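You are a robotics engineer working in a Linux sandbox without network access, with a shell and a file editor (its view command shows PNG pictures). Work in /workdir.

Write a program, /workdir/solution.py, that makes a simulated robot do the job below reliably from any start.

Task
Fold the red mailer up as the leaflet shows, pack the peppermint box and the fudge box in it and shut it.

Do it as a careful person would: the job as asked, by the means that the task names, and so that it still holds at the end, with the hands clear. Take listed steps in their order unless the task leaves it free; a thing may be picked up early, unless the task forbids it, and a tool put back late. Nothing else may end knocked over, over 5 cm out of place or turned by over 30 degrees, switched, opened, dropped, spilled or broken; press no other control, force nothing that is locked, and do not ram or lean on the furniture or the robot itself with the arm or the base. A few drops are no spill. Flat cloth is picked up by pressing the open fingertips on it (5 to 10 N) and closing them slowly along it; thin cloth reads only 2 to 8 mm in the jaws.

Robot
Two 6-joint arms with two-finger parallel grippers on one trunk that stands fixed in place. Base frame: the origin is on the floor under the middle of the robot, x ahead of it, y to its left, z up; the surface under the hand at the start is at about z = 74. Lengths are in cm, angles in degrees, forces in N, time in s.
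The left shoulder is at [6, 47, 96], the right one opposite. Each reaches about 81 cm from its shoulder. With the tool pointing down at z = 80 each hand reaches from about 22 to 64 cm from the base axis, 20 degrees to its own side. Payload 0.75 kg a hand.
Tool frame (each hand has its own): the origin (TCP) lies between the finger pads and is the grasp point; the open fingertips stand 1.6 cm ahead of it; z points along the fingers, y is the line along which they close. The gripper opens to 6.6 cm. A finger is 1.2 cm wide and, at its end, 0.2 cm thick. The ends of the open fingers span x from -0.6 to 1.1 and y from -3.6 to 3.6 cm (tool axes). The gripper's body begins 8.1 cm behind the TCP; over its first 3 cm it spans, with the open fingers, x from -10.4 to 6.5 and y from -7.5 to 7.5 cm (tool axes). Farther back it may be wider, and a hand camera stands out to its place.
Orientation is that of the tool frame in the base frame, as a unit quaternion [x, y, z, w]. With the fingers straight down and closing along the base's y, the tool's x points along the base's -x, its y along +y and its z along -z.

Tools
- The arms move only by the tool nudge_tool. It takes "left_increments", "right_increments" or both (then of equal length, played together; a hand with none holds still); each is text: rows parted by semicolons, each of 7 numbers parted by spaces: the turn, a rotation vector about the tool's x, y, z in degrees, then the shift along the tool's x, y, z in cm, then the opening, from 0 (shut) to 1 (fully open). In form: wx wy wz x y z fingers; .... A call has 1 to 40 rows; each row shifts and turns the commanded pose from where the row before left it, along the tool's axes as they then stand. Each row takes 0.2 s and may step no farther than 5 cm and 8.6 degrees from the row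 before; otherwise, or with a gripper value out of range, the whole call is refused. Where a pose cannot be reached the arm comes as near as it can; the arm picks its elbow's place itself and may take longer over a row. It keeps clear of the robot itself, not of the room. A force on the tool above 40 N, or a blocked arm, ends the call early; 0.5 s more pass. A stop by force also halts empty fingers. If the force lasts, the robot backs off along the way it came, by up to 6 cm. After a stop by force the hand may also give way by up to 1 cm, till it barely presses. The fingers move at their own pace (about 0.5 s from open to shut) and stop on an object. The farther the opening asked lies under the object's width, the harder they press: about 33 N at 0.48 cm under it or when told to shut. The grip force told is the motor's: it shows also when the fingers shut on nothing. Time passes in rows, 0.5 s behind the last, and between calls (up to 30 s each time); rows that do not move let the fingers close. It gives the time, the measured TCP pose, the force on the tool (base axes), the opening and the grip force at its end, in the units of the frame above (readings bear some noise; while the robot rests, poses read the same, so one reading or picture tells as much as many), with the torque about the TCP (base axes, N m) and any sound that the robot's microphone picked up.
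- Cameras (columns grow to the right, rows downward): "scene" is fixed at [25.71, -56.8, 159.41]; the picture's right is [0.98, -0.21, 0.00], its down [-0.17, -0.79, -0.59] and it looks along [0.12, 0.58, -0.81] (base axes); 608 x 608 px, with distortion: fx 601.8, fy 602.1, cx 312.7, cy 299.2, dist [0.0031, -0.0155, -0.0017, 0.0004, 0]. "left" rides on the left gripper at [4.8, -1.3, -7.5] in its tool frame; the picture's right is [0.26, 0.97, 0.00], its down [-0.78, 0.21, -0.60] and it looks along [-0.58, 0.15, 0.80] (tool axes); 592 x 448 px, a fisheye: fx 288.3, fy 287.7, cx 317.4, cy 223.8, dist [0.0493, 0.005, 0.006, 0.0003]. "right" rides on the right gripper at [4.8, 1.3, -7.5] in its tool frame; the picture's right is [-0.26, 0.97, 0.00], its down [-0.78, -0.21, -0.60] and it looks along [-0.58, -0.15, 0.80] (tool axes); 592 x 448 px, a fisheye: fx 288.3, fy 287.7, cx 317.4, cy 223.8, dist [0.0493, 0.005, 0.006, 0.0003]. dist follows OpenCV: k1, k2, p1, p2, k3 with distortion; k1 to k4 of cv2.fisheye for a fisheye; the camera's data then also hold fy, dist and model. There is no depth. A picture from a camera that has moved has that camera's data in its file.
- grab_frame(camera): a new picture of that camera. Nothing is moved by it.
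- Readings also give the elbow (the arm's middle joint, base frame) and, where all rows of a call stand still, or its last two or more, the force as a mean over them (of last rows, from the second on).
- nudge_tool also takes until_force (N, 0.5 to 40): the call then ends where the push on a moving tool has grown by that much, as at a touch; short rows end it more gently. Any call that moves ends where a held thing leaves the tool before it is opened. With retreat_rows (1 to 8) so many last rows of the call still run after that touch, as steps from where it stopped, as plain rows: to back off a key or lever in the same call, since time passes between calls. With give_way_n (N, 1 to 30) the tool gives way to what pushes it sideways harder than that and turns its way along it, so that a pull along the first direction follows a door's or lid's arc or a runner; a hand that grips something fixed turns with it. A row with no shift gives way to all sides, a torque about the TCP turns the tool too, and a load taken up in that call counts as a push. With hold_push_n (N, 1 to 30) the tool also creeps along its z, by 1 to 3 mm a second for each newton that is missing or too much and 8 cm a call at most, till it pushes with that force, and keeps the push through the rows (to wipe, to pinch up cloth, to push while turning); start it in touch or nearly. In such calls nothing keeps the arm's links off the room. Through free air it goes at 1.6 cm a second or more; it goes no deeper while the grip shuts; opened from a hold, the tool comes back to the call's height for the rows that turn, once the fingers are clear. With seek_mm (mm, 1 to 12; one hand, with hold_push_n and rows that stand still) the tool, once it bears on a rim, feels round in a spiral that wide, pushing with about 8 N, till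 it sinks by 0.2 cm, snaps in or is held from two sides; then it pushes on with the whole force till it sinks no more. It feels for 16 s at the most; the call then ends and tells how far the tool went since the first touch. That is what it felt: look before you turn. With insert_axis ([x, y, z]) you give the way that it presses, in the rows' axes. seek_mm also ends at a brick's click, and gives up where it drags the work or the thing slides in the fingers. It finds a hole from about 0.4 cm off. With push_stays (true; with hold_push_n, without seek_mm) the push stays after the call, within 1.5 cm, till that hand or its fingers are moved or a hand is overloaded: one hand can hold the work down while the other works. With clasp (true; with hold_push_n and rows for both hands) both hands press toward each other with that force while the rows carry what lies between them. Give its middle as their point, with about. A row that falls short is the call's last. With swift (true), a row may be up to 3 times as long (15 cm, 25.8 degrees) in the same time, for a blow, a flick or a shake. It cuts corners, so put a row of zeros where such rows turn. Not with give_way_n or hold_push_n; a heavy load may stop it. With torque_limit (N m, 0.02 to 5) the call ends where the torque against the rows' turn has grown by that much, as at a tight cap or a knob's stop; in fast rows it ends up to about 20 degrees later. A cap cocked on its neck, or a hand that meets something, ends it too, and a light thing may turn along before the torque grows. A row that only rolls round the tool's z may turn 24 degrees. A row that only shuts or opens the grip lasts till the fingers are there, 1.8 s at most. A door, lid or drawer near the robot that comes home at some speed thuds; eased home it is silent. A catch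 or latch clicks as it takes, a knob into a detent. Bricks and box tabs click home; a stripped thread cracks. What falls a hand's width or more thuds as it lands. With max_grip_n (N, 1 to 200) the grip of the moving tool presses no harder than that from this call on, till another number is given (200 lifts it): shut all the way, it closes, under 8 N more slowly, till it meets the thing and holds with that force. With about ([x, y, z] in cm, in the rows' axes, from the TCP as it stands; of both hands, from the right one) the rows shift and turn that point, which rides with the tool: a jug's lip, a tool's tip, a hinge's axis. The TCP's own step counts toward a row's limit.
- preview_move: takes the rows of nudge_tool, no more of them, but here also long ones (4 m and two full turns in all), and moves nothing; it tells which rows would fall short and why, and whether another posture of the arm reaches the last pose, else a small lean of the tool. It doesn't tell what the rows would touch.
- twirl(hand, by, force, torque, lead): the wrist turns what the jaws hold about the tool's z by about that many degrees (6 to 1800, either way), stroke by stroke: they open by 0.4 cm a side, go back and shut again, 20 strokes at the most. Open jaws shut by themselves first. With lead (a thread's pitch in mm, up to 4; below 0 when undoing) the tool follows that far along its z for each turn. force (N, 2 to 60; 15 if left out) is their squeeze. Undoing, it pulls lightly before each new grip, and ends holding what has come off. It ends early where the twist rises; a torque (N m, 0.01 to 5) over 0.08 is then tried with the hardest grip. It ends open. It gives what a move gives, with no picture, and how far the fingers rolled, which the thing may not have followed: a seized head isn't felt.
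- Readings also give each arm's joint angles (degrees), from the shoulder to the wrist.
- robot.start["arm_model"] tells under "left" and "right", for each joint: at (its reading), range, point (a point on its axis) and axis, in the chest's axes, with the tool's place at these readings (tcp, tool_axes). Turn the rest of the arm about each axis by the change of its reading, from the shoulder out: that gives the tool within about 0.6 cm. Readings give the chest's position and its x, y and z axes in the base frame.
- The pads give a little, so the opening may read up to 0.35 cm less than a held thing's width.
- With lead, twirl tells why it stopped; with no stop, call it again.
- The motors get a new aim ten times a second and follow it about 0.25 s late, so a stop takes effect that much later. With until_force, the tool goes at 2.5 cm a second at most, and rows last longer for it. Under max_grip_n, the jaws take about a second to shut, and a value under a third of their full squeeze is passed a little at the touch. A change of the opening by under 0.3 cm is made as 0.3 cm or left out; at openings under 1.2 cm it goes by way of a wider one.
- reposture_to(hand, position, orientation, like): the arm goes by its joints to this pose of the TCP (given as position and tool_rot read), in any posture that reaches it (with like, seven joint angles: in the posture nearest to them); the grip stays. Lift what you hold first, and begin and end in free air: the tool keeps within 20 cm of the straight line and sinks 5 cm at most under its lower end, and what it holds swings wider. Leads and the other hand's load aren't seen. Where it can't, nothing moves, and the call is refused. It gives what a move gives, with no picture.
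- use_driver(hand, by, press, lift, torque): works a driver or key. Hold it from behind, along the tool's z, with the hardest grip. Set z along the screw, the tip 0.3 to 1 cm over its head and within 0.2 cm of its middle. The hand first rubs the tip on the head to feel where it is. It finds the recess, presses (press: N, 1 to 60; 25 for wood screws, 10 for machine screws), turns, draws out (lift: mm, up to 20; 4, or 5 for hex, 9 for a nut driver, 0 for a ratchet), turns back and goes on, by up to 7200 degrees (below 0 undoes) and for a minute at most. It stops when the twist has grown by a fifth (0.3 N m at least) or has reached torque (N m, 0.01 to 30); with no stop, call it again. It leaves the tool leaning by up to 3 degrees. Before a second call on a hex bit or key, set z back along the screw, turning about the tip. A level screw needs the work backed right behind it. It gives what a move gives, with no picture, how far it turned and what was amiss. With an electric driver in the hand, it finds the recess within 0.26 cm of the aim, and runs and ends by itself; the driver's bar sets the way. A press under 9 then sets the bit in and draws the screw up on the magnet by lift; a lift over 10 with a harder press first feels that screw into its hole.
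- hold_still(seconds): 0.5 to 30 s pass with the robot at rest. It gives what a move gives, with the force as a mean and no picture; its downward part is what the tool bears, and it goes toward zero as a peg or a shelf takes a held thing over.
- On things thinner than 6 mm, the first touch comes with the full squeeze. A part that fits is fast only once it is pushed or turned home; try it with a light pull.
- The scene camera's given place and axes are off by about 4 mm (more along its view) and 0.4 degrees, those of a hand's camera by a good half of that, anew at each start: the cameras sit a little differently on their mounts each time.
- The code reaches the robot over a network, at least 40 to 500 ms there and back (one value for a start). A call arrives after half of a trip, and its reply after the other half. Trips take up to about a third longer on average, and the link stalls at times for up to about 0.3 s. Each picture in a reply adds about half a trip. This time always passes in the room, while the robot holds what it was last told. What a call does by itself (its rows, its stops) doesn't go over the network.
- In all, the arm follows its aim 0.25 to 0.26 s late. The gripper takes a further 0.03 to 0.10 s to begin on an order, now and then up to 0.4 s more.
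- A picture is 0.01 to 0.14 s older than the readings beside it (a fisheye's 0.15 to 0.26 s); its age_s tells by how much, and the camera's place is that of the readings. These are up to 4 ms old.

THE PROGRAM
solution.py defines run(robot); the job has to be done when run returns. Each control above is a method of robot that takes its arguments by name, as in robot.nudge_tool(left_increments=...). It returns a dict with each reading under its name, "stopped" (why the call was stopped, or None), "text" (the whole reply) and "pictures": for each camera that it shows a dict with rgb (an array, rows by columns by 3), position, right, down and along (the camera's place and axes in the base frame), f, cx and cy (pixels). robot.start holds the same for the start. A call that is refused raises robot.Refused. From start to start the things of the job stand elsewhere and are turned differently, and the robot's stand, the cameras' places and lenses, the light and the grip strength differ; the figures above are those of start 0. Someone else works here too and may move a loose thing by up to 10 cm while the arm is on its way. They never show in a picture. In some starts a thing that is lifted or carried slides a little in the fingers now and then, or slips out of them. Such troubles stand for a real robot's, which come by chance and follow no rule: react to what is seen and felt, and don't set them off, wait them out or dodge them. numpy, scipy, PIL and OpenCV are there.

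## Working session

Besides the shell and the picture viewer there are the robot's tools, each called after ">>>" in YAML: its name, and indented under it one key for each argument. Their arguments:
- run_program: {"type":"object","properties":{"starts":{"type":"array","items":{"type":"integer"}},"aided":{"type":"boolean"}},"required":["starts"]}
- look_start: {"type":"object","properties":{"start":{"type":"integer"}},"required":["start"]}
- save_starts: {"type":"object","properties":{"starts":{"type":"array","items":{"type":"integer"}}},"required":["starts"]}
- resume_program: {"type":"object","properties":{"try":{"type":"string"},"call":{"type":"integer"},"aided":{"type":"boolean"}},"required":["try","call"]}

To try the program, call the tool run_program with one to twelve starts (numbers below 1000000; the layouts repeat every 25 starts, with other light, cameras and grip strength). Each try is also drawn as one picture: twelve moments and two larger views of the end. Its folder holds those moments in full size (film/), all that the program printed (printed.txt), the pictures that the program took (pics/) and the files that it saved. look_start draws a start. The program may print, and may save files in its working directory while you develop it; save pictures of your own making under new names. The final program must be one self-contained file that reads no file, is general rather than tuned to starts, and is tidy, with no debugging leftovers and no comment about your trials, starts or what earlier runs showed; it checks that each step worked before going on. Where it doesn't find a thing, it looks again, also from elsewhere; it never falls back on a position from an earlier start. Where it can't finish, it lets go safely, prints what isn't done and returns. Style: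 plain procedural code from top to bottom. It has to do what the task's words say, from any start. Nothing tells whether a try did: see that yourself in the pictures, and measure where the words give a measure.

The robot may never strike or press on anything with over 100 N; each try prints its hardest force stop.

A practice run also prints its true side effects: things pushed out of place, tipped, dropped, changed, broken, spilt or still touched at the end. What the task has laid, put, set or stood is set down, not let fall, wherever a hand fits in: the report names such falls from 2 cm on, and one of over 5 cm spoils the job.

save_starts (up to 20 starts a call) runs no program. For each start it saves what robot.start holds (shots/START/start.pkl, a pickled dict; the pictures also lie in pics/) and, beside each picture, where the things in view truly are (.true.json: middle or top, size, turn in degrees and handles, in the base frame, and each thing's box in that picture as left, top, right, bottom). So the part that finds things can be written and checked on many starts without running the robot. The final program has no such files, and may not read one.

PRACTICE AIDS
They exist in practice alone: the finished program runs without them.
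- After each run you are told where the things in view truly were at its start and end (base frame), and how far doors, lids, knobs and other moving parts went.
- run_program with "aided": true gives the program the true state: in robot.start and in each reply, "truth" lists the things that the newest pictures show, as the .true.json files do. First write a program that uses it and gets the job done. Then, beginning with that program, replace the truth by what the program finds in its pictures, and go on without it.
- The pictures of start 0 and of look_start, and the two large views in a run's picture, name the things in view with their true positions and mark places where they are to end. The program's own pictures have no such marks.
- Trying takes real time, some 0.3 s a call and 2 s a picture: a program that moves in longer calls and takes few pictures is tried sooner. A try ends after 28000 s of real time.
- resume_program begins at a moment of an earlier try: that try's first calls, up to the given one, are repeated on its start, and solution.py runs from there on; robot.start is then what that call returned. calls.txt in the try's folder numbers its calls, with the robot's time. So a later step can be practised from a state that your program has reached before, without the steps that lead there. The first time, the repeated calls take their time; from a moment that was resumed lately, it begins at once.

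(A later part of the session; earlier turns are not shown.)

```bash
cd /workdir && cat src/f_fold.py src/g_shut.py
```

```text
# ---------------------------------------------------------------- folding
def other(hand):
    return HANDS[1 - HANDS.index(hand)]


def riding(name, st, **changed):
    """A stance given on the flat blank, carried along with a panel."""
    R, t = panel_frames({**S['fold'], **changed})[name]
    return R @ st[0] + t, R @ st[1], st[2], R @ st[3]


def back_off(hand, by, opening=0.8):
    """Opens the fingers and draws them back along their length."""
    move(squeeze=200, **{hand: shifted(aimed(hand), 0, opening=opening)})
    move(step=1.2, **{hand: shifted(aimed(hand), -by * aimed(hand)[1][:, 2])})


def hold_down(hand, u, v, lean):
    st = stance([u, v, CARD + 0.1], leaning(hand, lean, 0, 90))
    move(**{hand: shifted(st, 8 * UP)})
    press_down(8, **{hand: st})


def lift_ear(hand):
    """Bends a flat back ear up: one fingertip, set on the table, closes onto the cut edge and carries it up."""
    outward, R = A([0., SIDE[hand], 0]), leaning(hand, 7)
    outside = stance((8.3, SIDE[hand] * 15.5, 0), R, 1, SIDE[hand])
    move(**{hand: [shifted(outside, 8 * UP), shifted(outside, 1.5 * UP)]})
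    settle(hand, tries=1)
    move(step=0.3, **{hand: shifted(outside, 0.6 * UP)})
    move(step=0.1, **{hand: shifted(outside, -0.2 * UP)})
    state('down', [hand])
    move(squeeze=15, **{hand: shifted(aimed(hand), 0, opening=0)})
    state('closed', [hand])
    start, opening = where(hand)[0], max(S['reading'][hand + '_width'] / (2 * JAW) - 0.2, 0.1)
    rays = [np.cos(a) * outward + np.sin(a) * UP for a in np.linspace(0, 48, 13)[1:] * RAD]
    S['arm'][hand]['opening'] = opening
    move(step=0.16, squeeze=7, **{hand: [(start + 5.38 * (ray - outward), R, opening, -8 * ray) for ray in rays]})
    state('arc', [hand])
    move(squeeze=200, **{hand: shifted(aimed(hand), 0, opening=1)})
    move(step=1, **{hand: shifted(aimed(hand), 2.7 * outward)})


def overfold_ear(hand):
    """Goes under a lifted back ear and lays it right over, so that it springs back to upright."""
    s, ear = SIDE[hand], hand + ' back ear'

    def at(angle, r=3.9):
        point = on_panel(ear, (8.3, s * (EAR + r), 0), **{ear: angle})
        return stance(point, leaning(hand, np.interp(angle, [50, 130], [45, 25])), 0.6, s)
    move(**{hand: [at(22, 8), at(7, 7)]})
    move(step=0.6, **{hand: [at(9, 5), at(18, 4.2)] + [at(angle) for angle in np.linspace(30, 174, 17)]})
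    state('pushed')
    wait(3)
    move(step=0.8, **{hand: [at(angle) for angle in np.linspace(174, 75, 10)]})
    move(**{hand: shifted(aimed(hand), -9 * aimed(hand)[1][:, 2])})


def fold_back_ear(hand):
    ear = hand + ' back ear'
    for attempt in range(4):
        hold_down(other(hand), 8.3, -SIDE[hand] * 3, 22)
        if S['fold'][ear] < 15:
            lift_ear(hand)
        overfold_ear(hand)
        lift_off(other(hand), by=12)
        S['fold'][ear] = 100
        views = locate(3)
        scan(views, ear, [0, 10, 20, 35, 55, 100])
        if S['fold'][ear] == 100:
            return
        note('RETRY', ear, S['fold'][ear])
        bring_to(A([31.2, -4, -2 * RAD]))
    raise Trouble('the %s would not fold' % ear)


def ear_grip(hand, angle, lean):
    """The stance that pinches a folded back ear with the back wall at an angle."""
    ear = hand + ' back ear'
    point = on_panel(ear, (8.7, SIDE[hand] * (EAR + 2.7), CARD / 2), back=angle, floor=0, **{ear: 90})
    return stance(point, ry(-lean * RAD) @ leaning(hand, 0))


def raise_back(hand):
    helper = other(hand)
    hold_down(helper, -4.5, SIDE[helper] * 3, 30)
    first = ear_grip(hand, 0, -30)
    move(**{hand: shifted(first, 5 * UP, opening=0.8)})
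    move(step=1.2, **{hand: shifted(first, 0, opening=0.8)})
    move(**{hand: first})
    state('pinched')

    def swing(start, end):
        move(step=0.5, **{hand: [ear_grip(hand, angle, angle - 30) for angle in np.linspace(start, end, 19)]})
    swing(0, 85)
    look('scene'); state('raised')
    wait(15)
    swing(85, 46)
    look('scene'); state('back down')
    lift_off(helper, by=12)
    move(**{helper: shifted(front_approach(helper, 42, 7), 0, opening=1)})
    swing(46, -2)
    views = look(helper)
    tip = max(np.arange(26, 58), key=lambda angle: overlap(views, {**S['fold'], 'floor': angle, 'back': angle}))
    S['fold'].update({'floor': tip, 'back': tip})
    look('scene'); state('tipped %d' % tip)


def carried(st, place):
    """A stance as it will be when the mailer has been taken to another place."""
    R = S['axes'].T @ rz(place[2])
    return S['axes'].T @ (A([*place[:2], S['origin'][2]]) - S['origin']) + R @ st[0], R @ st[1], st[2], R @ st[3]


def carry_to(hand, place):
    """Takes the mailer, held by a wall, to another place just above the table."""
    grip = aimed(hand)
    path = [carried(shifted(grip, 0.4 * UP), key) for key in np.linspace(mailer_place(), place, 6)]
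    move(step=0.7, **{hand: path + [shifted(path[-1], -0.4 * UP)]})
    place_mailer(*place)


def front_grip(hand, tip, angle):
    """The stance that pinches the front wall from its top edge."""
    s = SIDE[hand]
    R = tool([np.cos(4 * RAD), -s * np.sin(4 * RAD), 0], [0, 0, s])
    return riding('front', stance((-9.4, s * 1.4, CARD / 2), R), floor=tip, front=angle)


def front_approach(hand, tip, short):
    """The open hand short of the tipped, unfolded front wall, steep enough to clear the robot's platform."""
    point = on_panel('front', (-9.4 - short, SIDE[hand] * 1.4, CARD / 2), floor=tip, front=0)
    return stance(point, front_grip(hand, 63, 0)[1], 0.75)


def raise_front(hand):
    helper, tip = other(hand), S['fold']['floor']
    move(step=1.2, **{hand: [front_approach(hand, tip, 4), front_approach(hand, tip, 0)]})
    move(**{hand: shifted(aimed(hand), 0, opening=0)})
    look('scene'); state('pinched')
    back_off(helper, 0)
    move(**{helper: [shifted(aimed(helper), 6 * UP), shifted(aimed(helper), [0, SIDE[helper] * 16, 9])]})
    settle(helper, tries=0)

    def carry(*keys):
        move(step=0.6, **{hand: [carried(front_grip(hand, key[0], key[1]), key[2:])
                                 for a, b in zip(keys, keys[1:]) for key in np.linspace(a, b, 6)[1:]]})
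        place_mailer(*keys[-1][2:])
    near, there = (30.5, SIDE[hand] * 5, SIDE[hand] * 8 * RAD), (36, SIDE[hand] * 2, SIDE[hand] * 10 * RAD)
    carry((tip - 4, 67 - tip, *mailer_place()), (25, 58, 32, *near[1:]), (8, 95, *near), (2, 125, *near))
    look('scene'); state('front up')
    carry((2, 125, *near), (1, 147, *near))
    look('scene'); state('pressed')
    wait(30)
    look('scene'); state('pressed')
    carry((1, 147, *near), (2, 105, *near), (2, 100, *there), (0, 88, *there))
    S['fold'].update({'floor': 0, 'front': 88, 'back': 26})
    look('scene'); state('upright')
    point, R = aimed(hand)[:2]
    pad = point - 0.8 * R[:, 2]

    def aside(lean, push):
        turn = rx(-SIDE[hand] * lean * RAD)
        return pad + turn @ (point - pad), turn @ R, 0, -push * UP
    move(squeeze=8, **{hand: [aside(0, 3), aside(26, 3), aside(23, 3)]})
    move(squeeze=200, **{hand: aside(23, 1)})
    look('scene'); state('aside')


def check(hand, *creases):
    """Refits the mailer's place and the named creases to what one hand sees from where it is."""
    settle(hand, tries=0)
    views = look(hand)
    fit_roughly(views)
    agree = fit_mailer(views, creases)
    belief('fit %.2f' % agree); state('  ', []); keep('check', views)
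    return views


def ear_sweep(hand):
    R = leaning(hand, 30, 0, 90)
    return [stance((u, SIDE[hand] * v, 3), R, 0.75, -SIDE[hand]) for u, v in
            ((-8.6, 12.6), (-6.3, 12.6), (-3.6, 12.2), (-2, 10.2), (-1.9, 8), (-2.6, 6.5))]


def fold_front_ear(hand):
    """One finger of the open gripper sweeps the ear round; closing then clamps it against the wall."""
    s = SIDE[hand]
    move(**{hand: shifted(ear_sweep(hand)[0], [3, s * 4, 10], opening=1)})
    check(hand, 'front', 'back')
    path = ear_sweep(hand)
    move(**{hand: shifted(path[0], [0, s * 2, 4])})
    move(step=1, **{hand: path[0]})
    move(step=0.6, **{hand: path[1:]})
    look('scene'); state('swept')
    move(step=0.4, squeeze=10, **{hand: stance((-5.45, s * 6.5, 3), path[0][1])})
    move(squeeze=200, **{hand: aimed(hand)})
    look('scene'); state('pinched')
    S['fold'][hand + ' front ear'] = 172


def leave_front_ear(hand):
    path = ear_sweep(hand)
    move(step=0.6, **{hand: path[:2:-1]})
    move(**{hand: shifted(aimed(hand), [0, SIDE[hand] * 5, 10], opening=1)})
    S['fold'][hand + ' front ear'] = 100
    look('scene'); state('let go')


def on_side(hand, outer, bend, reach, u=-0.8):
    """A point on the outer face of an inner wall, for angles of the outer wall and of each of the two top creases."""
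    return on_panel(hand + ' inner', (u, SIDE[hand] * (16.8 + reach), 0),
                    **{hand + ' outer': outer, hand + ' top': bend, hand + ' inner': bend})


def start_side(hand, u=-2):
    """Goes under a side wall while the mailer is tipped, and bends the wall up until it stays standing."""
    s = SIDE[hand]

    def at(outer, bend, reach, lean):
        R = ry(-np.interp(outer, [35, 88], [0, 22]) * RAD) @ leaning(hand, lean)
        return stance(on_side(hand, outer, bend, reach, u), R, 0.6, s)
    under = stance([u, s * 22, 0.6], leaning(hand, 45), 0.6, s)
    move(**{hand: [shifted(under, [0, s * 4, 7]), shifted(under, [0, s * 3.5, 0.5])]})
    helper, hinge = other(hand), A([0, -s * SIDE_WALL, 0])
    grip, roll = aimed(helper), rx(s * 5 * RAD)
    move(step=0.3, **{helper: (hinge + roll @ (grip[0] - hinge) + 0.2 * UP, roll @ grip[1], *grip[2:])})
    settle(hand, tries=1)
    move(step=0.6, **{hand: [shifted(under, [0, s * 2, 0]), under]})
    look('scene'); state('under')
    keys = [(8, 4, 4.6, 45), (20, 5, 4.5, 45), (35, 7, 4.4, 45), (55, 8, 4.4, 40), (75, 9, 4.4, 30), (88, 16, 4.4, 20)]
    move(step=0.6, **{hand: at(*keys[0])})
    move(step=0.3, **{helper: grip})
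    look('scene'); state('set down')
    for part in (keys[1:3], keys[3:5], keys[5:]):
        move(step=0.6, **{hand: [at(*key) for key in part]})
        look('scene'); state('pushed')
    wait(3)
    move(step=1, **{hand: [at(*key) for key in keys[:1:-1]]})
    move(**{hand: shifted(aimed(hand), [0, s * 4, 7])})
    S['fold'].update({hand + ' outer': 48, hand + ' top': 5, hand + ' inner': 3})
    look('scene'); state('let go')


def right_back_wall(hand):
    """Pinches a back ear and turns the back wall upright by it."""
    first = ear_grip(hand, S['fold']['back'], max(S['fold']['back'] - 52, -15))
    move(**{hand: shifted(first, -8 * first[1][:, 2], opening=1)})
    check(hand, 'back', hand + ' back ear')
    angle = S['fold']['back']
    first = ear_grip(hand, angle, angle - 52)
    move(step=1.2, **{hand: [shifted(first, -4 * first[1][:, 2], opening=0.8), shifted(first, 0, opening=0.8)]})
    settle(hand, tries=1)
    move(**{hand: first})
    look('scene'); state('ear pinched')
    move(step=0.5, **{hand: [ear_grip(hand, a, a - 52) for a in np.linspace(angle, 92, 13)]})
    move(step=0.1, **{hand: [shifted(aimed(hand), -0.2 * UP), shifted(aimed(hand), -0.2 * UP, -3 * UP)]})
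    S['fold'].update({'back': 90, hand + ' back ear': 90})
    look('scene'); state('back upright')


def wall_grip(hand, height, opening=0.0):
    """The stance that pinches a double side wall, the large camera turned away from the lid."""
    return stance([0, SIDE[hand] * EAR, height], ry(-14 * RAD) @ leaning(hand, 0, 0, 180), opening)


def roll_side(hand):
    """Rolls the inner wall over the ears with one finger."""
    s, R = SIDE[hand], wall_grip(hand, 0)[1]

    def at(outer, top, inner, reach=4.8):
        point = on_panel(hand + ' inner', (0, s * (16.8 + reach), 0),
                         **{hand + ' outer': outer, hand + ' top': top, hand + ' inner': inner})
        return stance(point, R, 1, s)
    first = at(42, 3, 3)
    move(**{hand: [shifted(first, [0, s * 2.5, 7]), shifted(first, [0, s * 2.5, 0])]})
    settle(hand, tries=2)
    for part in (((60, 7, 7), (75, 9, 9), (88, 15, 12), (89, 45, 12), (88, 70, 12), (88, 95, 12)), ((88, 95, 30, 5.1), (88, 95, 48, 5.4)), ((88, 95, 62, 5.5),)):
        move(step=0.6, **{hand: [at(*key) for key in part]})
        look('scene'); state('rolled')


def close_side(hand):
    """The inner finger alone draws the inner wall's foot across the floor; then the outer finger closes in."""
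    s, R = SIDE[hand], wall_grip(hand, 0)[1]
    for opening in (0.6, 0.4, 0.3, 0.2, 0):
        move(step=0.25, squeeze=200, **{hand: stance((0, s * min(7.4 + JAW * opening + 1.6 * (opening < 0.5) * (1 - 2 * opening), EAR), 1.2), R, opening)})
        look('scene'); state('drawn %.0f' % S['reading'][hand + '_grip_force'])
    wait(1)
    S['fold'].update({hand + ' outer': 90, hand + ' top': 70, hand + ' inner': 110, hand + ' front ear': 90,
                      hand + ' back ear': 90})
    look('scene'); state('pinched %.0f %.2f' % (S['reading'][hand + '_grip_force'], S['reading'][hand + '_width']))


def square_walls(hand):
    """While the other hand clamps the first side wall: pushes the front wall upright, then takes the back ear again."""
    s, R = SIDE[hand], leaning(hand, 25, 0, 90)
    back_off(hand, 7)
    S['fold'].update({'front': 83, 'back': 83})
    move(**{hand: stance((-8.5, s * 8, 14), R, 1, -s)})
    check(hand, 'front', 'back')
    before = stance((-8, s * 3.5, 4.5), R, 0.75, -s)
    move(**{hand: before})
    move(step=0.3, **{hand: shifted(before, [2.1, 0, 0])})
    look('scene', hand); state('front pushed')
    move(**{hand: [before, shifted(before, [0, s * 3, 7])]})
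    S['fold']['front'] = 90
    right_back_wall(hand)


def seat_side(hand):
    """Strokes the inner wall down so that its tabs enter the slots, then presses on the wall's top till they click."""
    S['clicks'] = 0
    grip = shifted(where(hand), 0)
    for squeeze, push in ((10, 12), (10, 18), (10, 24), (7, 24)):
        move(step=0.05, squeeze=squeeze, **{hand: pressing(hand, -push * UP)})
        wait(0.5)
        look('scene'); state('pushed %d g%.0f' % (S['clicks'], S['reading'][hand + '_grip_force']))
        if S['clicks'] or where(hand)[0][2] < grip[0][2] - 0.45:
            break
    move(**{hand: pressing(hand, 0 * UP)})
    top = A([0.3, where(hand)[0][1] - SIDE[hand] * 0.1, 6.75])
    move(squeeze=200, **{hand: shifted(aimed(hand), 0, opening=0.5)})
    move(step=1, **{hand: stance(top + 2 * UP, grip[1], 0.5)})
    look('scene'); state('released')
    move(**{hand: stance(top + 2 * UP, grip[1], 0.04)})
    settle(hand, tries=2)
    move(step=0.15, **{hand: stance(top - 0.1 * UP, grip[1], 0.04)})
    for push in (10, 19):
        move(step=0.05, **{hand: pressing(hand, -push * UP)})
        look('scene'); state('pressed %d' % S['clicks'])
    lift_off(hand)
    S['fold'].update({hand + ' top': 88, hand + ' inner': 92})
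    if not S['clicks']:
        raise Trouble('the %s side wall did not lock' % hand)


# ---------------------------------------------------------------- shutting
def wall_hold(hand, opening=0.0):
    """The stance that holds the box by a side wall, clear of the lid's wings and flap."""
    return stance([-1.2, SIDE[hand] * EAR, 4], ry(-34 * RAD) @ leaning(hand, 0, 0, 180), opening)


def take_wall(hand):
    grip = wall_hold(hand, 0.6)
    move(**{hand: shifted(grip, -6 * grip[1][:, 2])})
    move(step=1.2, **{hand: grip})
    settle(hand, tries=1)
    move(**{hand: wall_hold(hand)})
    look('scene'); state('wall held')


def flap_grip(hand, angle, lid=0):
    """The stance that pinches the tuck flap from the side."""
    s = SIDE[hand]
    R = tool((-np.sin(25 * RAD), -s * np.cos(25 * RAD), 0), (0, 0, s))
    return riding('flap', stance((26, s * 6.4, CARD / 2), R), flap=angle, lid=lid)


def fold_flap(hand):
    first = flap_grip(hand, 0)
    move(**{hand: shifted(first, -9 * first[1][:, 2], opening=1)})
    check(hand, 'lid', 'flap')
    move(step=1.2, **{hand: shifted(first, 0, opening=0.8)})
    settle(hand, tries=1)
    move(**{hand: first})
    look('scene'); state('flap pinched')
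    for a, b in ((0, 60), (60, 110), (110, 142)):
        move(step=0.5, **{hand: [flap_grip(hand, angle) for angle in np.linspace(a, b, 9)[1:]]})
        look('scene'); state('turned')
    wait(15)
    move(step=0.5, **{hand: [flap_grip(hand, angle) for angle in np.linspace(142, 80, 9)[1:]]})
    back_off(hand, 8, 0.6)
    S['fold']['flap'] = 80
    look('scene'); state('let go')


def wing_sweep(hand):
    R = leaning(hand, 58, 0, 90)
    return [stance((u, SIDE[hand] * v, 11.8), R, 0.9, SIDE[hand]) for u, v in
            ((8.6, 12.8), (5.9, 12.8), (3.2, 12.2), (1.7, 10), (1.6, 7.5), (2.5, 5.6))]


def fold_wing(hand):
    """One finger sweeps the wing round; closing then clamps it against the lid."""
    s, path = SIDE[hand], wing_sweep(hand)
    move(**{hand: [shifted(path[2], [0, s * 9, 4]), shifted(path[0], [0, s * 6, 3])]})
    move(step=1.2, **{hand: path[0]})
    move(step=0.6, **{hand: path[1:4]})
    look('scene'); state('swept')
    move(step=0.6, **{hand: path[4:]})
    look('scene'); state('swept')
    move(step=0.4, squeeze=10, **{hand: stance((5.45, s * 5.2, 11.8), path[0][1])})
    move(squeeze=200, **{hand: aimed(hand)})
    look('scene'); state('pinched')
    wait(3)
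    move(step=0.6, **{hand: path[:2:-1]})
    move(**{hand: shifted(aimed(hand), [0, s * 8, 4])})
    S['fold'][hand + ' wing'] = 97
    look('scene'); state('let go')


def ridge_grip(hand, lid, flap=112, gap=3.5, press=0):
    """The stance with the front fingertip on the flap and the rear one behind the lid, either side of their crease."""
    R = ry(-max(lid - 25, -15) * RAD) @ leaning(hand, 25, 0, -90)
    point = on_panel('flap', (26.2, SIDE[hand] * 1.5, -0.1), lid=lid, flap=flap)
    return stance(point, R, gap / (2 * JAW), -SIDE[hand], -press * UP)


def tuck_in(hand):
    """Squeezes lid and flap together at their crease, swings the flap in behind the front wall and lets it go."""
    first = ridge_grip(hand, 0, S['fold']['flap'], 5.6)
    move(**{hand: [shifted(first, [-4, SIDE[hand] * 3, 6]), shifted(first, 3 * UP)]})
    move(step=0.5, **{hand: [first, ridge_grip(hand, 2, 95, 5), ridge_grip(hand, 6, 105, 4.4, 2)]})
    look('scene'); state('on flap')
    move(step=0.3, **{hand: ridge_grip(hand, 10, 110, 3.9, 3)})

    def squeezed(lid):
        return shifted(ridge_grip(hand, lid), 0, -4 * UP, 0)
    move(squeeze=10, **{hand: squeezed(10)})
    look('scene'); state('squeezed')
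    for a, b in ((10, 30), (30, 50), (50, 60), (60, 69)):
        move(step=0.4, **{hand: [squeezed(lid) for lid in np.linspace(a, b, 5)[1:]]})
        look('scene'); state('swung')

    point, R = where(hand)[:2]
    gap = S['reading'][hand + '_width']
    rear = point + SIDE[hand] * gap / 2 * R[:, 1]
    S['arm'][hand]['opening'] = gap / (2 * JAW)

    def on_lid(point, lean, opening=0.8, push=2):
        return stance(point, ry(-lean * RAD) @ leaning(hand, 25, 0, -90), opening, SIDE[hand], -push * UP)
    move(step=0.3, squeeze=200, **{hand: [on_lid(rear, 34, 0.58), on_lid(rear, 22, 0.7), on_lid(rear, 10)]})
    look('scene'); state('opened')
    for z, push in ((8.5, 2), (7.5, 2), (6.7, 2), (6.5, 8)):
        move(step=0.2, **{hand: on_lid([*rear[:2], z], 10, push=push)})
        look('scene'); state('pressed')
    wait(5)
    lift_off(hand, by=8)
    look('scene'); state('off')
```

```bash
cd /workdir && cat src/dev.py exp.py && cat off.py lg.sh sm.sh
```

```text
import os, pickle, glob, time
SH={'red mailer front wall':'F','red mailer back wall':'B','red mailer lid':'L','red mailer tuck flap':'T'}
for s_,a_ in(('left','l'),('right','r')):
    for n_,b_ in (('front ear','fe'),('back ear','be'),('outer wall','o'),('wall top','t'),('inner wall','i'),('lid wing','w')): SH[f'red mailer {s_} {n_}']=a_+b_
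np.set_printoptions(precision=2,suppress=True,linewidth=200)
def note(*a):
    with open('log.txt','a') as f: print(*a,file=f)
def note_heard(reply):
    if reply.get('heard'): note('HEARD',S['robot'].n,reply['heard'])
def state(tag,hands=HANDS):
    s=''
    for t in sorted(S['reading'].get('truth',[]),key=lambda t:SH.get(t['name'],'')):
        if t['name']=='red mailer':
            p=S['axes'].T@(A(t['centre'])-S['origin']); s=f"M({p[0]:.1f},{p[1]:.1f},{p[2]:.1f},y{t['yaw']+90-mailer_place()[2]/RAD:.0f},t{t['tilt']:.0f}) "+s
        elif t['name'].endswith(' box') and S.get('boxes',1):
            p=S['axes'].T@(A(t['centre'])-S['origin'])
            if S.get('boxes',1)==1: s+=f"{t['name'][0]}({t['centre'][0]},{t['centre'][1]},{p[2]:.1f},y{t['yaw']:.0f},t{t['tilt']:.0f}) "
            else: s+=f"{t['name'][0]}({p[0]:.1f},{p[1]:.1f},{p[2]:.1f},y{t['yaw']-mailer_place()[2]/RAD:.0f},t{t['tilt']:.0f}) "
        elif t['name'] in SH and abs(t['now'])>0.9 and not (S.get('quiet') and SH[t['name']][-1] in 'eoti'): s+=f"{SH[t['name']]}={t['now']:.0f} "
    for h in hands:
        p=where(h)[0]; e=p-aimed(h)[0]; f=S['axes'].T@A(S['reading'][h+'_wrist_force'])
        s+=f"|{h[0]} {p[0]:.1f},{p[1]:.1f},{p[2]:.1f} e{e[0]:.1f},{e[1]:.1f},{e[2]:.1f} f{np.linalg.norm(f):.0f} "
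        if S['arm'][h]['opening']<0.05 and S['reading'][h+'_width']>0.05 or abs(S['arm'][h]['opening']*6.6-S['reading'][h+'_width'])>.2: s+=f"w{S['reading'][h+'_width']:.2f} "
    note(tag,s)
class Counter:
    def __init__(self,robot,n): self.r=robot; self.n=n; self.start=robot.start; self.Refused=robot.Refused
    def __getattr__(self,k):
        def f(**kw):
            self.n+=1; return getattr(self.r,k)(**kw)
        return f
def stages(robot,steps):
    first=0
    if robot.start['clock']>0:
        t0=robot.start['clock']; me=os.getcwd().split('_')[-1]; best=None
        for f in sorted(glob.glob('/workdir/runs/*_%s/ck_*.pkl'%me))[::-1]:
            dt=abs(float(f.split('ck_')[1][:-4])-t0)
            if dt>4: continue
            c=pickle.load(open(f,'rb')); dp=sum(np.linalg.norm(A(c['S']['reading'][h+'_position'])-robot.start[h+'_position']) for h in HANDS)
            if dp<2 and (best is None or dp+0.2*dt<best[0]-1e-6): best=(dp+0.2*dt,f,c)
        if best is None: raise SystemExit('no checkpoint')
        d=best[2]; note('from',best[1][14:],'%.2f'%best[0]); d['S']['reading'].update({k:v for k,v in robot.start.items() if k!='pictures'})
        S.update(d['S']); S['robot']=Counter(robot,d['n']); first=[s.__name__ for s in steps].index(d['name'])+1
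    else: set_up(Counter(robot,0))
    for s in steps[first:]:
        try: s()
        except Trouble as e: note('TROUBLE',s.__name__,e); return
        look('scene'); wait(0.5); S['reading'].pop('pictures',None)
        pickle.dump(dict(S={k:v for k,v in S.items() if k!='robot'},n=S['robot'].n,name=s.__name__),open('ck_%.1f.pkl'%S['reading']['clock'],'wb'))
        state('== %s done, call %d, t=%.0f'%(s.__name__,S['robot'].n,S['reading']['clock']))
        bad=judge(s.__name__)
        if bad:
            note('BAD',s.__name__,bad); S['bad']=S.get('bad',0)+1
            if S['bad']>=4: return
WANT={'ear1':dict(lbe=(84,110)),'ear2':dict(rbe=(84,110)),'front1':dict(F=(82,96)),'ear3':dict(rfe=(160,180)),'back2':dict(B=(84,96)),
 'side1':dict(ro=(35,70),rfe=(84,112)),'roll1':dict(ro=(84,95),ri=(85,125)),'square':dict(F=(84,95),B=(84,95)),'seat1':dict(rt=(76,99),ri=(80,104)),
 'ear4':dict(lfe=(84,112),lbe=(84,112)),'side2':dict(lo=(35,70)),'close2':dict(lo=(84,95),li=(85,125)),'seat2':dict(lt=(76,99),li=(80,104)),
 'flap':dict(T=(62,92)),'wing1':dict(lw=(90,106)),'wing2':dict(rw=(90,106)),'tuck':dict(L=(86,94),T=(84,96))}
def judge(name):
    T={SH.get(t['name'],t['name']):t.get('now',t) for t in S['reading'].get('truth',[])}; out=''
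    for k,(a,b) in WANT.get(name,{}).items():
        if k in T and not a<=T[k]<=b: out+=f'{k}={T[k]:.0f} '
    if 'red mailer' in T and name not in('back1','sweets'):
        t=T['red mailer']; p=S['axes'].T@(A(t['centre'])-S['origin']); y=t['yaw']+90-mailer_place()[2]/RAD
        if np.hypot(*p[:2])>1.8 or abs(y)>6 or t['tilt']>6: out+='M(%.1f,%.1f,y%.0f,t%.0f) '%(*p[:2],y,t['tilt'])
    return out

MY={'front':'F','back':'B','lid':'L','flap':'T'}
for s_,a_ in(('left','l'),('right','r')):
    for n_,b_ in (('front ear','fe'),('back ear','be'),('outer','o'),('top','t'),('inner','i'),('wing','w')): MY[f'{s_} {n_}']=a_+b_
def belief(tag):
    note(tag,'place',mailer_place()/[1,1,RAD],' '.join(f'{MY[k]}={v:.0f}' for k,v in S['fold'].items() if abs(v)>0.9))
def true_fold():
    inv={v:k for k,v in MY.items()}
    return {inv[SH[t['name']]]:t['now'] for t in S['reading'].get('truth',[]) if t['name'] in SH}
def overlay(view,name=None):
    im=np.ascontiguousarray(view['rgb'][...,::-1]); p,R=camera_at_mailer(view)
    for q in pixels(view,(rim_points(S['fold'])[0]-p)@R):
        if np.all(np.abs(q)<2000): cv2.circle(im,(int(round(q[0])),int(round(q[1]))),0,(0,255,255),-1)
    for q in (view['edges'][1] if 'edges' in view else []): cv2.circle(im,(int(round(q[0])),int(round(q[1]))),1,(255,80,0),-1)
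    if name: cv2.imwrite(name,im)
    return im
def keep(tag,views):
    pickle.dump(dict(S={k:v for k,v in S.items() if k!='robot'},views=[{k:v for k,v in w.items() if k not in('red','light','votes')} for w in views]),open('v_%s_%.0f.pkl'%(tag.replace(' ','_'),S['reading']['clock']),'wb'))
STD=set(['heard','clock','stopped','text','pictures','truth','chest position','chest axes'])
def note_call(reply,rows):
    odd={k:v for k,v in reply.items() if k not in STD and not any(k.startswith(h+'_') or k.startswith(h+' joints allow') for h in HANDS)}
    with open('calls_log.txt','a') as f:
        print(S['robot'].n,'%.0f'%reply['clock'],{h[0]:len(r) for h,r in rows.items()},*[np.round((joints_for(h,*S['arm'][h]['sent'])-read_joints(h))/RAD,1) for h in HANDS],odd or '',file=f)
    if odd: note('ODD',S['robot'].n,odd)
def sweets():
    clear_room(); S['boxes']=0
def first_drag():
    locate(6)
    bring_to(A([31.2,-4,-2*RAD]))
def ear1(): fold_back_ear('left')
def ear2(): fold_back_ear('right')
def back1(): raise_back('right')
def front1(): raise_front('left')
def ear3(): fold_front_ear('right')
def back2():
    back_off('left',7)
    right_back_wall('left')
def side1():
    leave_front_ear('right')
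    check('right','front','back','right front ear','right back ear')
    start_side('right')
def roll1(): roll_side('right'); close_side('right')
def square(): square_walls('left')
def seat1(): seat_side('right')
def ear4():
    move(right=[wall_grip('right',9,.8),wall_grip('right',3,.8)])
    move(right=wall_grip('right',3))
    look('scene'); state('held')
    back_off('left',7)
    move(left=shifted(aimed('left'),[0,6,6]))
    carry_to('right',A([38,-2,-9*RAD]))
    S['fold']['left back ear']=95
    fold_front_ear('left')
    wait(3)
    leave_front_ear('left')
def side2():
    check('left','left front ear','left back ear')
    start_side('left')
def roll2(): roll_side('left')
def close2(): close_side('left')
def seat2(): seat_side('left')
def hold3():
    S['quiet']=1
    move(left=shifted(aimed('left'),[0,8,6]))
    carry_to('right',A([39.5,0,0]))
    back_off('right',9)
    stand_by('left')
    look_inside('right')
    stand_by('right')
def pack1():
    S['boxes']=2; S.setdefault('sweets',{}); pack('peppermint box',CARD)
def pack2(): pack('fudge box',CARD+1.7)
def flap():
    take_wall('right')
    move(left=stance((-2,20,20),leaning('left',40),1))
    fold_flap('left')
def wing1(): fold_wing('left')
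def wing2():
    take_wall('left')
    back_off('right',8)
    move(right=shifted(aimed('right'),[0,-8,0]))
    fold_wing('right')
def free():
    carry_to('left',A([37,0,0]))
    back_off('left',8)
    move(left=shifted(aimed('left'),[0,8,3]))
    check('right','lid','flap','left wing','right wing')
def tuck(): tuck_in('left')
def run(robot): stages(robot,[survey,sweets,first_drag,ear1,ear2,back1,front1,ear3,back2,side1,roll1,square,seat1,ear4,side2,roll2,close2,seat2,hold3,pack1,pack2,flap,wing1,wing2,free,tuck])
import pickle,glob,json
from solution import *
import solution
def load(path):
    d=pickle.load(open(glob.glob(path)[0],'rb')); S.clear(); S.update(d['S']); vs=[]
    for v in d['views']:
        S['reading']=d['S']['reading']; w=prepared(v,'scene'); w.update(name=v['name'],q=v['q']); vs.append(w)
    return vs
def true_place(n):
    T={t['name']:t for t in json.load(open(f'/workdir/shots/{n}/pics/000_scene.true.json'))['things']}
    c=A(T['red mailer']['centre'][:2]); P=[];Q=[]
    inv={v:k for k,v in MY.items()}
    for k,t in T.items():
        if 'handles' in t and 'flap' not in k:
            nm=inv[SH[k]]; s=SIDE[nm.split()[0]]
            Q.append((0,s*22.23) if 'inner' in nm else (18.63,s*13.3) if 'wing' in nm else (8.28 if 'back' in nm else -8.28,s*13.94)); P.append(t['handles'][0][:2])
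    P=A(P)-c;Q=A(Q); a=np.arctan2((Q[:,0]*P[:,1]-Q[:,1]*P[:,0]).sum(),(P*Q).sum())
    return A([*c,a])

# ---- gripper clearance checker (tool axes, origin at the mid tip)
def _box(x0,x1,y0,y1,d0,d1,h=0.7):
    g=np.stack(np.meshgrid(*[np.linspace(a,b,int(abs(b-a)/h)+2) for a,b in((x0,x1),(y0,y1),(-d0,-d1))]),-1).reshape(-1,3)
    return g
def grip_points(o):
    P=[];N=[]
    for f in(1,-1):
        for d in np.arange(0,9.7,0.25):
            w=min(0.5+0.315*d,2.85);t=min(0.2+0.4*d,2.4)
            for x in np.linspace(-w,w,int(2*w/0.3)+2):
                for y in np.linspace(0,t,int(t/0.3)+2): P.append((x,f*(JAW*o+y),-d));N.append('f%+d'%f)
    for n,b in(('rail',(-3,3,-7.5,7.5,9.7,12.7)),('body',(-3,3,-4,4,12.7,22)),('cam',(3,6.5,-3,3,9,12.5)),('big',(-10.4,-3,-2.5,2.5,10,15))):
        g=_box(*b);P+=list(g);N+=[n]*len(g)
    return A(P),A(N)
_GP={}
def clear(hand,st,lim=0.8,**changed):
    o=round(st[2],2)
    if o not in _GP:_GP[o]=grip_points(o)
    L,N=_GP[o];P=L@st[1].T+st[0];out=[]
    fr=panel_frames({**S['fold'],**changed})
    for name in PANELS:
        R,t=fr[name];Q=(P-t)@R;dz=np.abs(Q[:,2]-.15)-.15;i=np.flatnonzero(dz<lim)
        if not len(i):continue
        poly=A(PANELS[name][3]);a=poly;b=np.roll(poly,-1,0);e=b-a;q=Q[i,:2][:,None]-a
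        tt=np.clip((q*e).sum(-1)/(e*e).sum(-1),0,1);de=np.linalg.norm(q-tt[...,None]*e,axis=-1).min(1)
        cr=e[:,0]*q[...,1]-e[:,1]*q[...,0];ins=(cr>=0).all(1)|(cr<=0).all(1)
        d=np.where(ins,dz[i],np.hypot(de,np.maximum(dz[i],0)))
        if d.min()<lim:
            j=i[d<max(d.min(),0)+0.03];k=j[np.argmin(L[j,2])]
            out.append('%s %.1f(%s d%.1f)'%(MY.get(name,name),d.min(),N[k],-L[k,2]))
    k=P[:,2].argmin()
    if P[k,2]<lim:out.append('table %.1f(%s d%.1f)'%(P[k,2],N[k],-L[k,2]))
    B=P@S['axes'].T+S['origin'];m=np.maximum(B[:,0]-17,B[:,2]-83)
    if m.min()<2:out.append('platform %.1f(%s)'%(m.min(),N[m.argmin()]))
    try:
        R=S['axes']@st[1];q=np.round(joints_for(hand,S['origin']+S['axes']@st[0]-TIP*R[:,2],R)/RAD).astype(int)
        bad=np.any(q*RAD<LOWEST)or np.any(q*RAD>HIGHEST)
        out.append('q'+str(q.tolist())+(' BAD' if bad else ''))
    except Trouble: out.append('UNREACHABLE')
    return '; '.join(out)
def pts(st):
    o=round(st[2],2)
    if o not in _GP:_GP[o]=grip_points(o)
    return _GP[o][0][::5]@st[1].T+st[0]
def apart(a,b):
    from scipy.spatial import cKDTree
    return cKDTree(pts(a)).query(pts(b))[0].min()
def margin(hand,st,skip=1.5,body=2.3,fold=None,stride=3):
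    """least clearance of all but the tip; also joint check"""
    o=round(st[2],2)
    if o not in _GP:_GP[o]=grip_points(o)
    L,N=_GP[o];L=L[::stride];L=L[L[:,2]<-skip];P=L@st[1].T+st[0]
    best=min((P[:,2]-np.where(L[:,2]<-8.9,body,0)).min(),3)
    B=P@S['axes'].T+S['origin'];best=min(best,np.maximum(B[:,0]-17,B[:,2]-83).min()-1)
    fr=panel_frames({**S['fold'],**(fold or {})})
    for name in PANELS:
        R,t=fr[name];Q=(P-t)@R;dz=np.abs(Q[:,2]-.15)-.15;i=np.flatnonzero(dz<best)
        if not len(i):continue
        poly=A(PANELS[name][3]);a=poly;b=np.roll(poly,-1,0);e=b-a;q=Q[i,:2][:,None]-a
        tt=np.clip((q*e).sum(-1)/(e*e).sum(-1),0,1);de=np.linalg.norm(q-tt[...,None]*e,axis=-1).min(1)
        cr=e[:,0]*q[...,1]-e[:,1]*q[...,0];ins=(cr>=0).all(1)|(cr<=0).all(1)
        best=min(best,np.where(ins,dz[i],np.hypot(de,np.maximum(dz[i],0))).min())
    return best
def joints(hand,st):
    try:
        R=S['axes']@st[1];q=joints_for(hand,S['origin']+S['axes']@st[0]-TIP*R[:,2],R)
    except Trouble: return None
    if np.any(q<LOWEST+.1)or np.any(q>HIGHEST-.05) or q[4]<15*RAD: return None
    return np.round(q/RAD).astype(int)
#!/bin/bash
cd /workdir; n=$(ls runs | tail -1 | cut -c1-3); for d in runs/${n}_*; do echo "# $d"; cat $d/log.txt; done
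#!/bin/bash
# summary of the last run: per start the last stage and anything flagged
cd /workdir; n=${1:-$(ls runs | tail -1 | cut -c1-3)}; for d in runs/${n}_*; do echo "# $d $(grep '^==' $d/log.txt | tail -1 | cut -d' ' -f2,5,6) $(tail -1 $d/printed.txt | cut -c1-120)"; grep -E '^(BAD|TROUBLE|stop|ODD|RETRY)' $d/log.txt | cut -c1-130 | head -${2:-6}; done
```

```bash
cd /workdir; ls runs | tail -12; ./sm.sh 062 4; nproc
```

```text
061_start22
061_start3
061_start7
061_start8
062_start0
062_start11
062_start13
062_start16
062_start22
062_start3
062_start7
062_start8
# runs/062_start0 square 312, t=637 
BAD back2 B=63 
ODD 266 {'stops so far': '1, the hardest at 40 N', 'stopped in row 4 (right hand)': 'the force on the tool passed its limit at 40 
stop stopped in row 4 (right hand): the force on the tool passed its limit at 40 N (the readings are from after the stop); the com
ODD 269 {'stops so far': '2, the hardest at 40 N', 'stopped in row 18 (right hand)': 'the force on the tool passed its limit at 40
# runs/062_start11 tuck 682, t=1207 
ODD 290 {'stopped in row 1 (right hand)': 'the held thing left the tool; the commanded pose is now the measured one'}
stop stopped in row 1 (right hand): the held thing left the tool; the commanded pose is now the measured one ['stopped in row 1 (r
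ODD 435 {'stopped in row 2 (left hand)': 'the held thing left the tool; the commanded pose is now the measured one'}
stop stopped in row 2 (left hand): the held thing left the tool; the commanded pose is now the measured one ['stopped in row 2 (le
# runs/062_start13 square 327, t=590 
ODD 258 {'stops so far': '1, the hardest at 40 N', 'stopped in row 7 (right hand)': 'the force on the tool passed its limit at 40 
stop stopped in row 7 (right hand): the force on the tool passed its limit at 40 N (the readings are from after the stop); the com
ODD 262 {'stops so far': '1, the hardest at 40 N'}
ODD 263 {'stops so far': '1, the hardest at 40 N'}
# runs/062_start16 square 339, t=600 
ODD 319 {'left hand out of reach, approached as far as the arm can': "row 6 (row 6: the arm would meet the robot's body; short by 
stop None ["left hand out of reach, approached as far as the arm can: row 6 (row 6: the arm would meet the robot's body; short by 
TROUBLE seat1 the right side wall did not lock
# runs/062_start22 tuck 685, t=1381 
ODD 301 {'stopped in row 1 (right hand)': 'the held thing left the tool; the commanded pose is now the measured one'}
stop stopped in row 1 (right hand): the held thing left the tool; the commanded pose is now the measured one ['stopped in row 1 (r
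BAD wing2 rw=10 
BAD tuck L=82 T=97 
# runs/062_start3 tuck 693, t=1134 
ODD 301 {'stopped in row 1 (right hand)': 'the held thing left the tool; the commanded pose is now the measured one'}
stop stopped in row 1 (right hand): the held thing left the tool; the commanded pose is now the measured one ['stopped in row 1 (r
BAD wing2 rw=7 
BAD tuck L=78 T=99 
# runs/062_start7 square 339, t=669 
ODD 299 {'stopped in row 1 (right hand)': 'the held thing left the tool; the commanded pose is now the measured one'}
stop stopped in row 1 (right hand): the held thing left the tool; the commanded pose is now the measured one ['stopped in row 1 (r
TROUBLE seat1 the right side wall did not lock
# runs/062_start8 square 327, t=682 
ODD 284 {'stopped in row 2 (right hand)': 'the held thing left the tool; the commanded pose is now the measured one'}
stop stopped in row 2 (right hand): the held thing left the tool; the commanded pose is now the measured one ['stopped in row 2 (r
ODD 287 {'stopped in row 2 (right hand)': 'the held thing left the tool; the commanded pose is now the measured one'}
stop stopped in row 2 (right hand): the held thing left the tool; the commanded pose is now the measured one ['stopped in row 2 (r
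2
```

```bash
cd /workdir && cp -r src src_062 && cp exp.py exp_062.py && cat runs/062_*_3/log.txt | cut -c1-200 | sed -n 1,260p
```

```text
cat: 'runs/062_*_3/log.txt': No such file or directory
```

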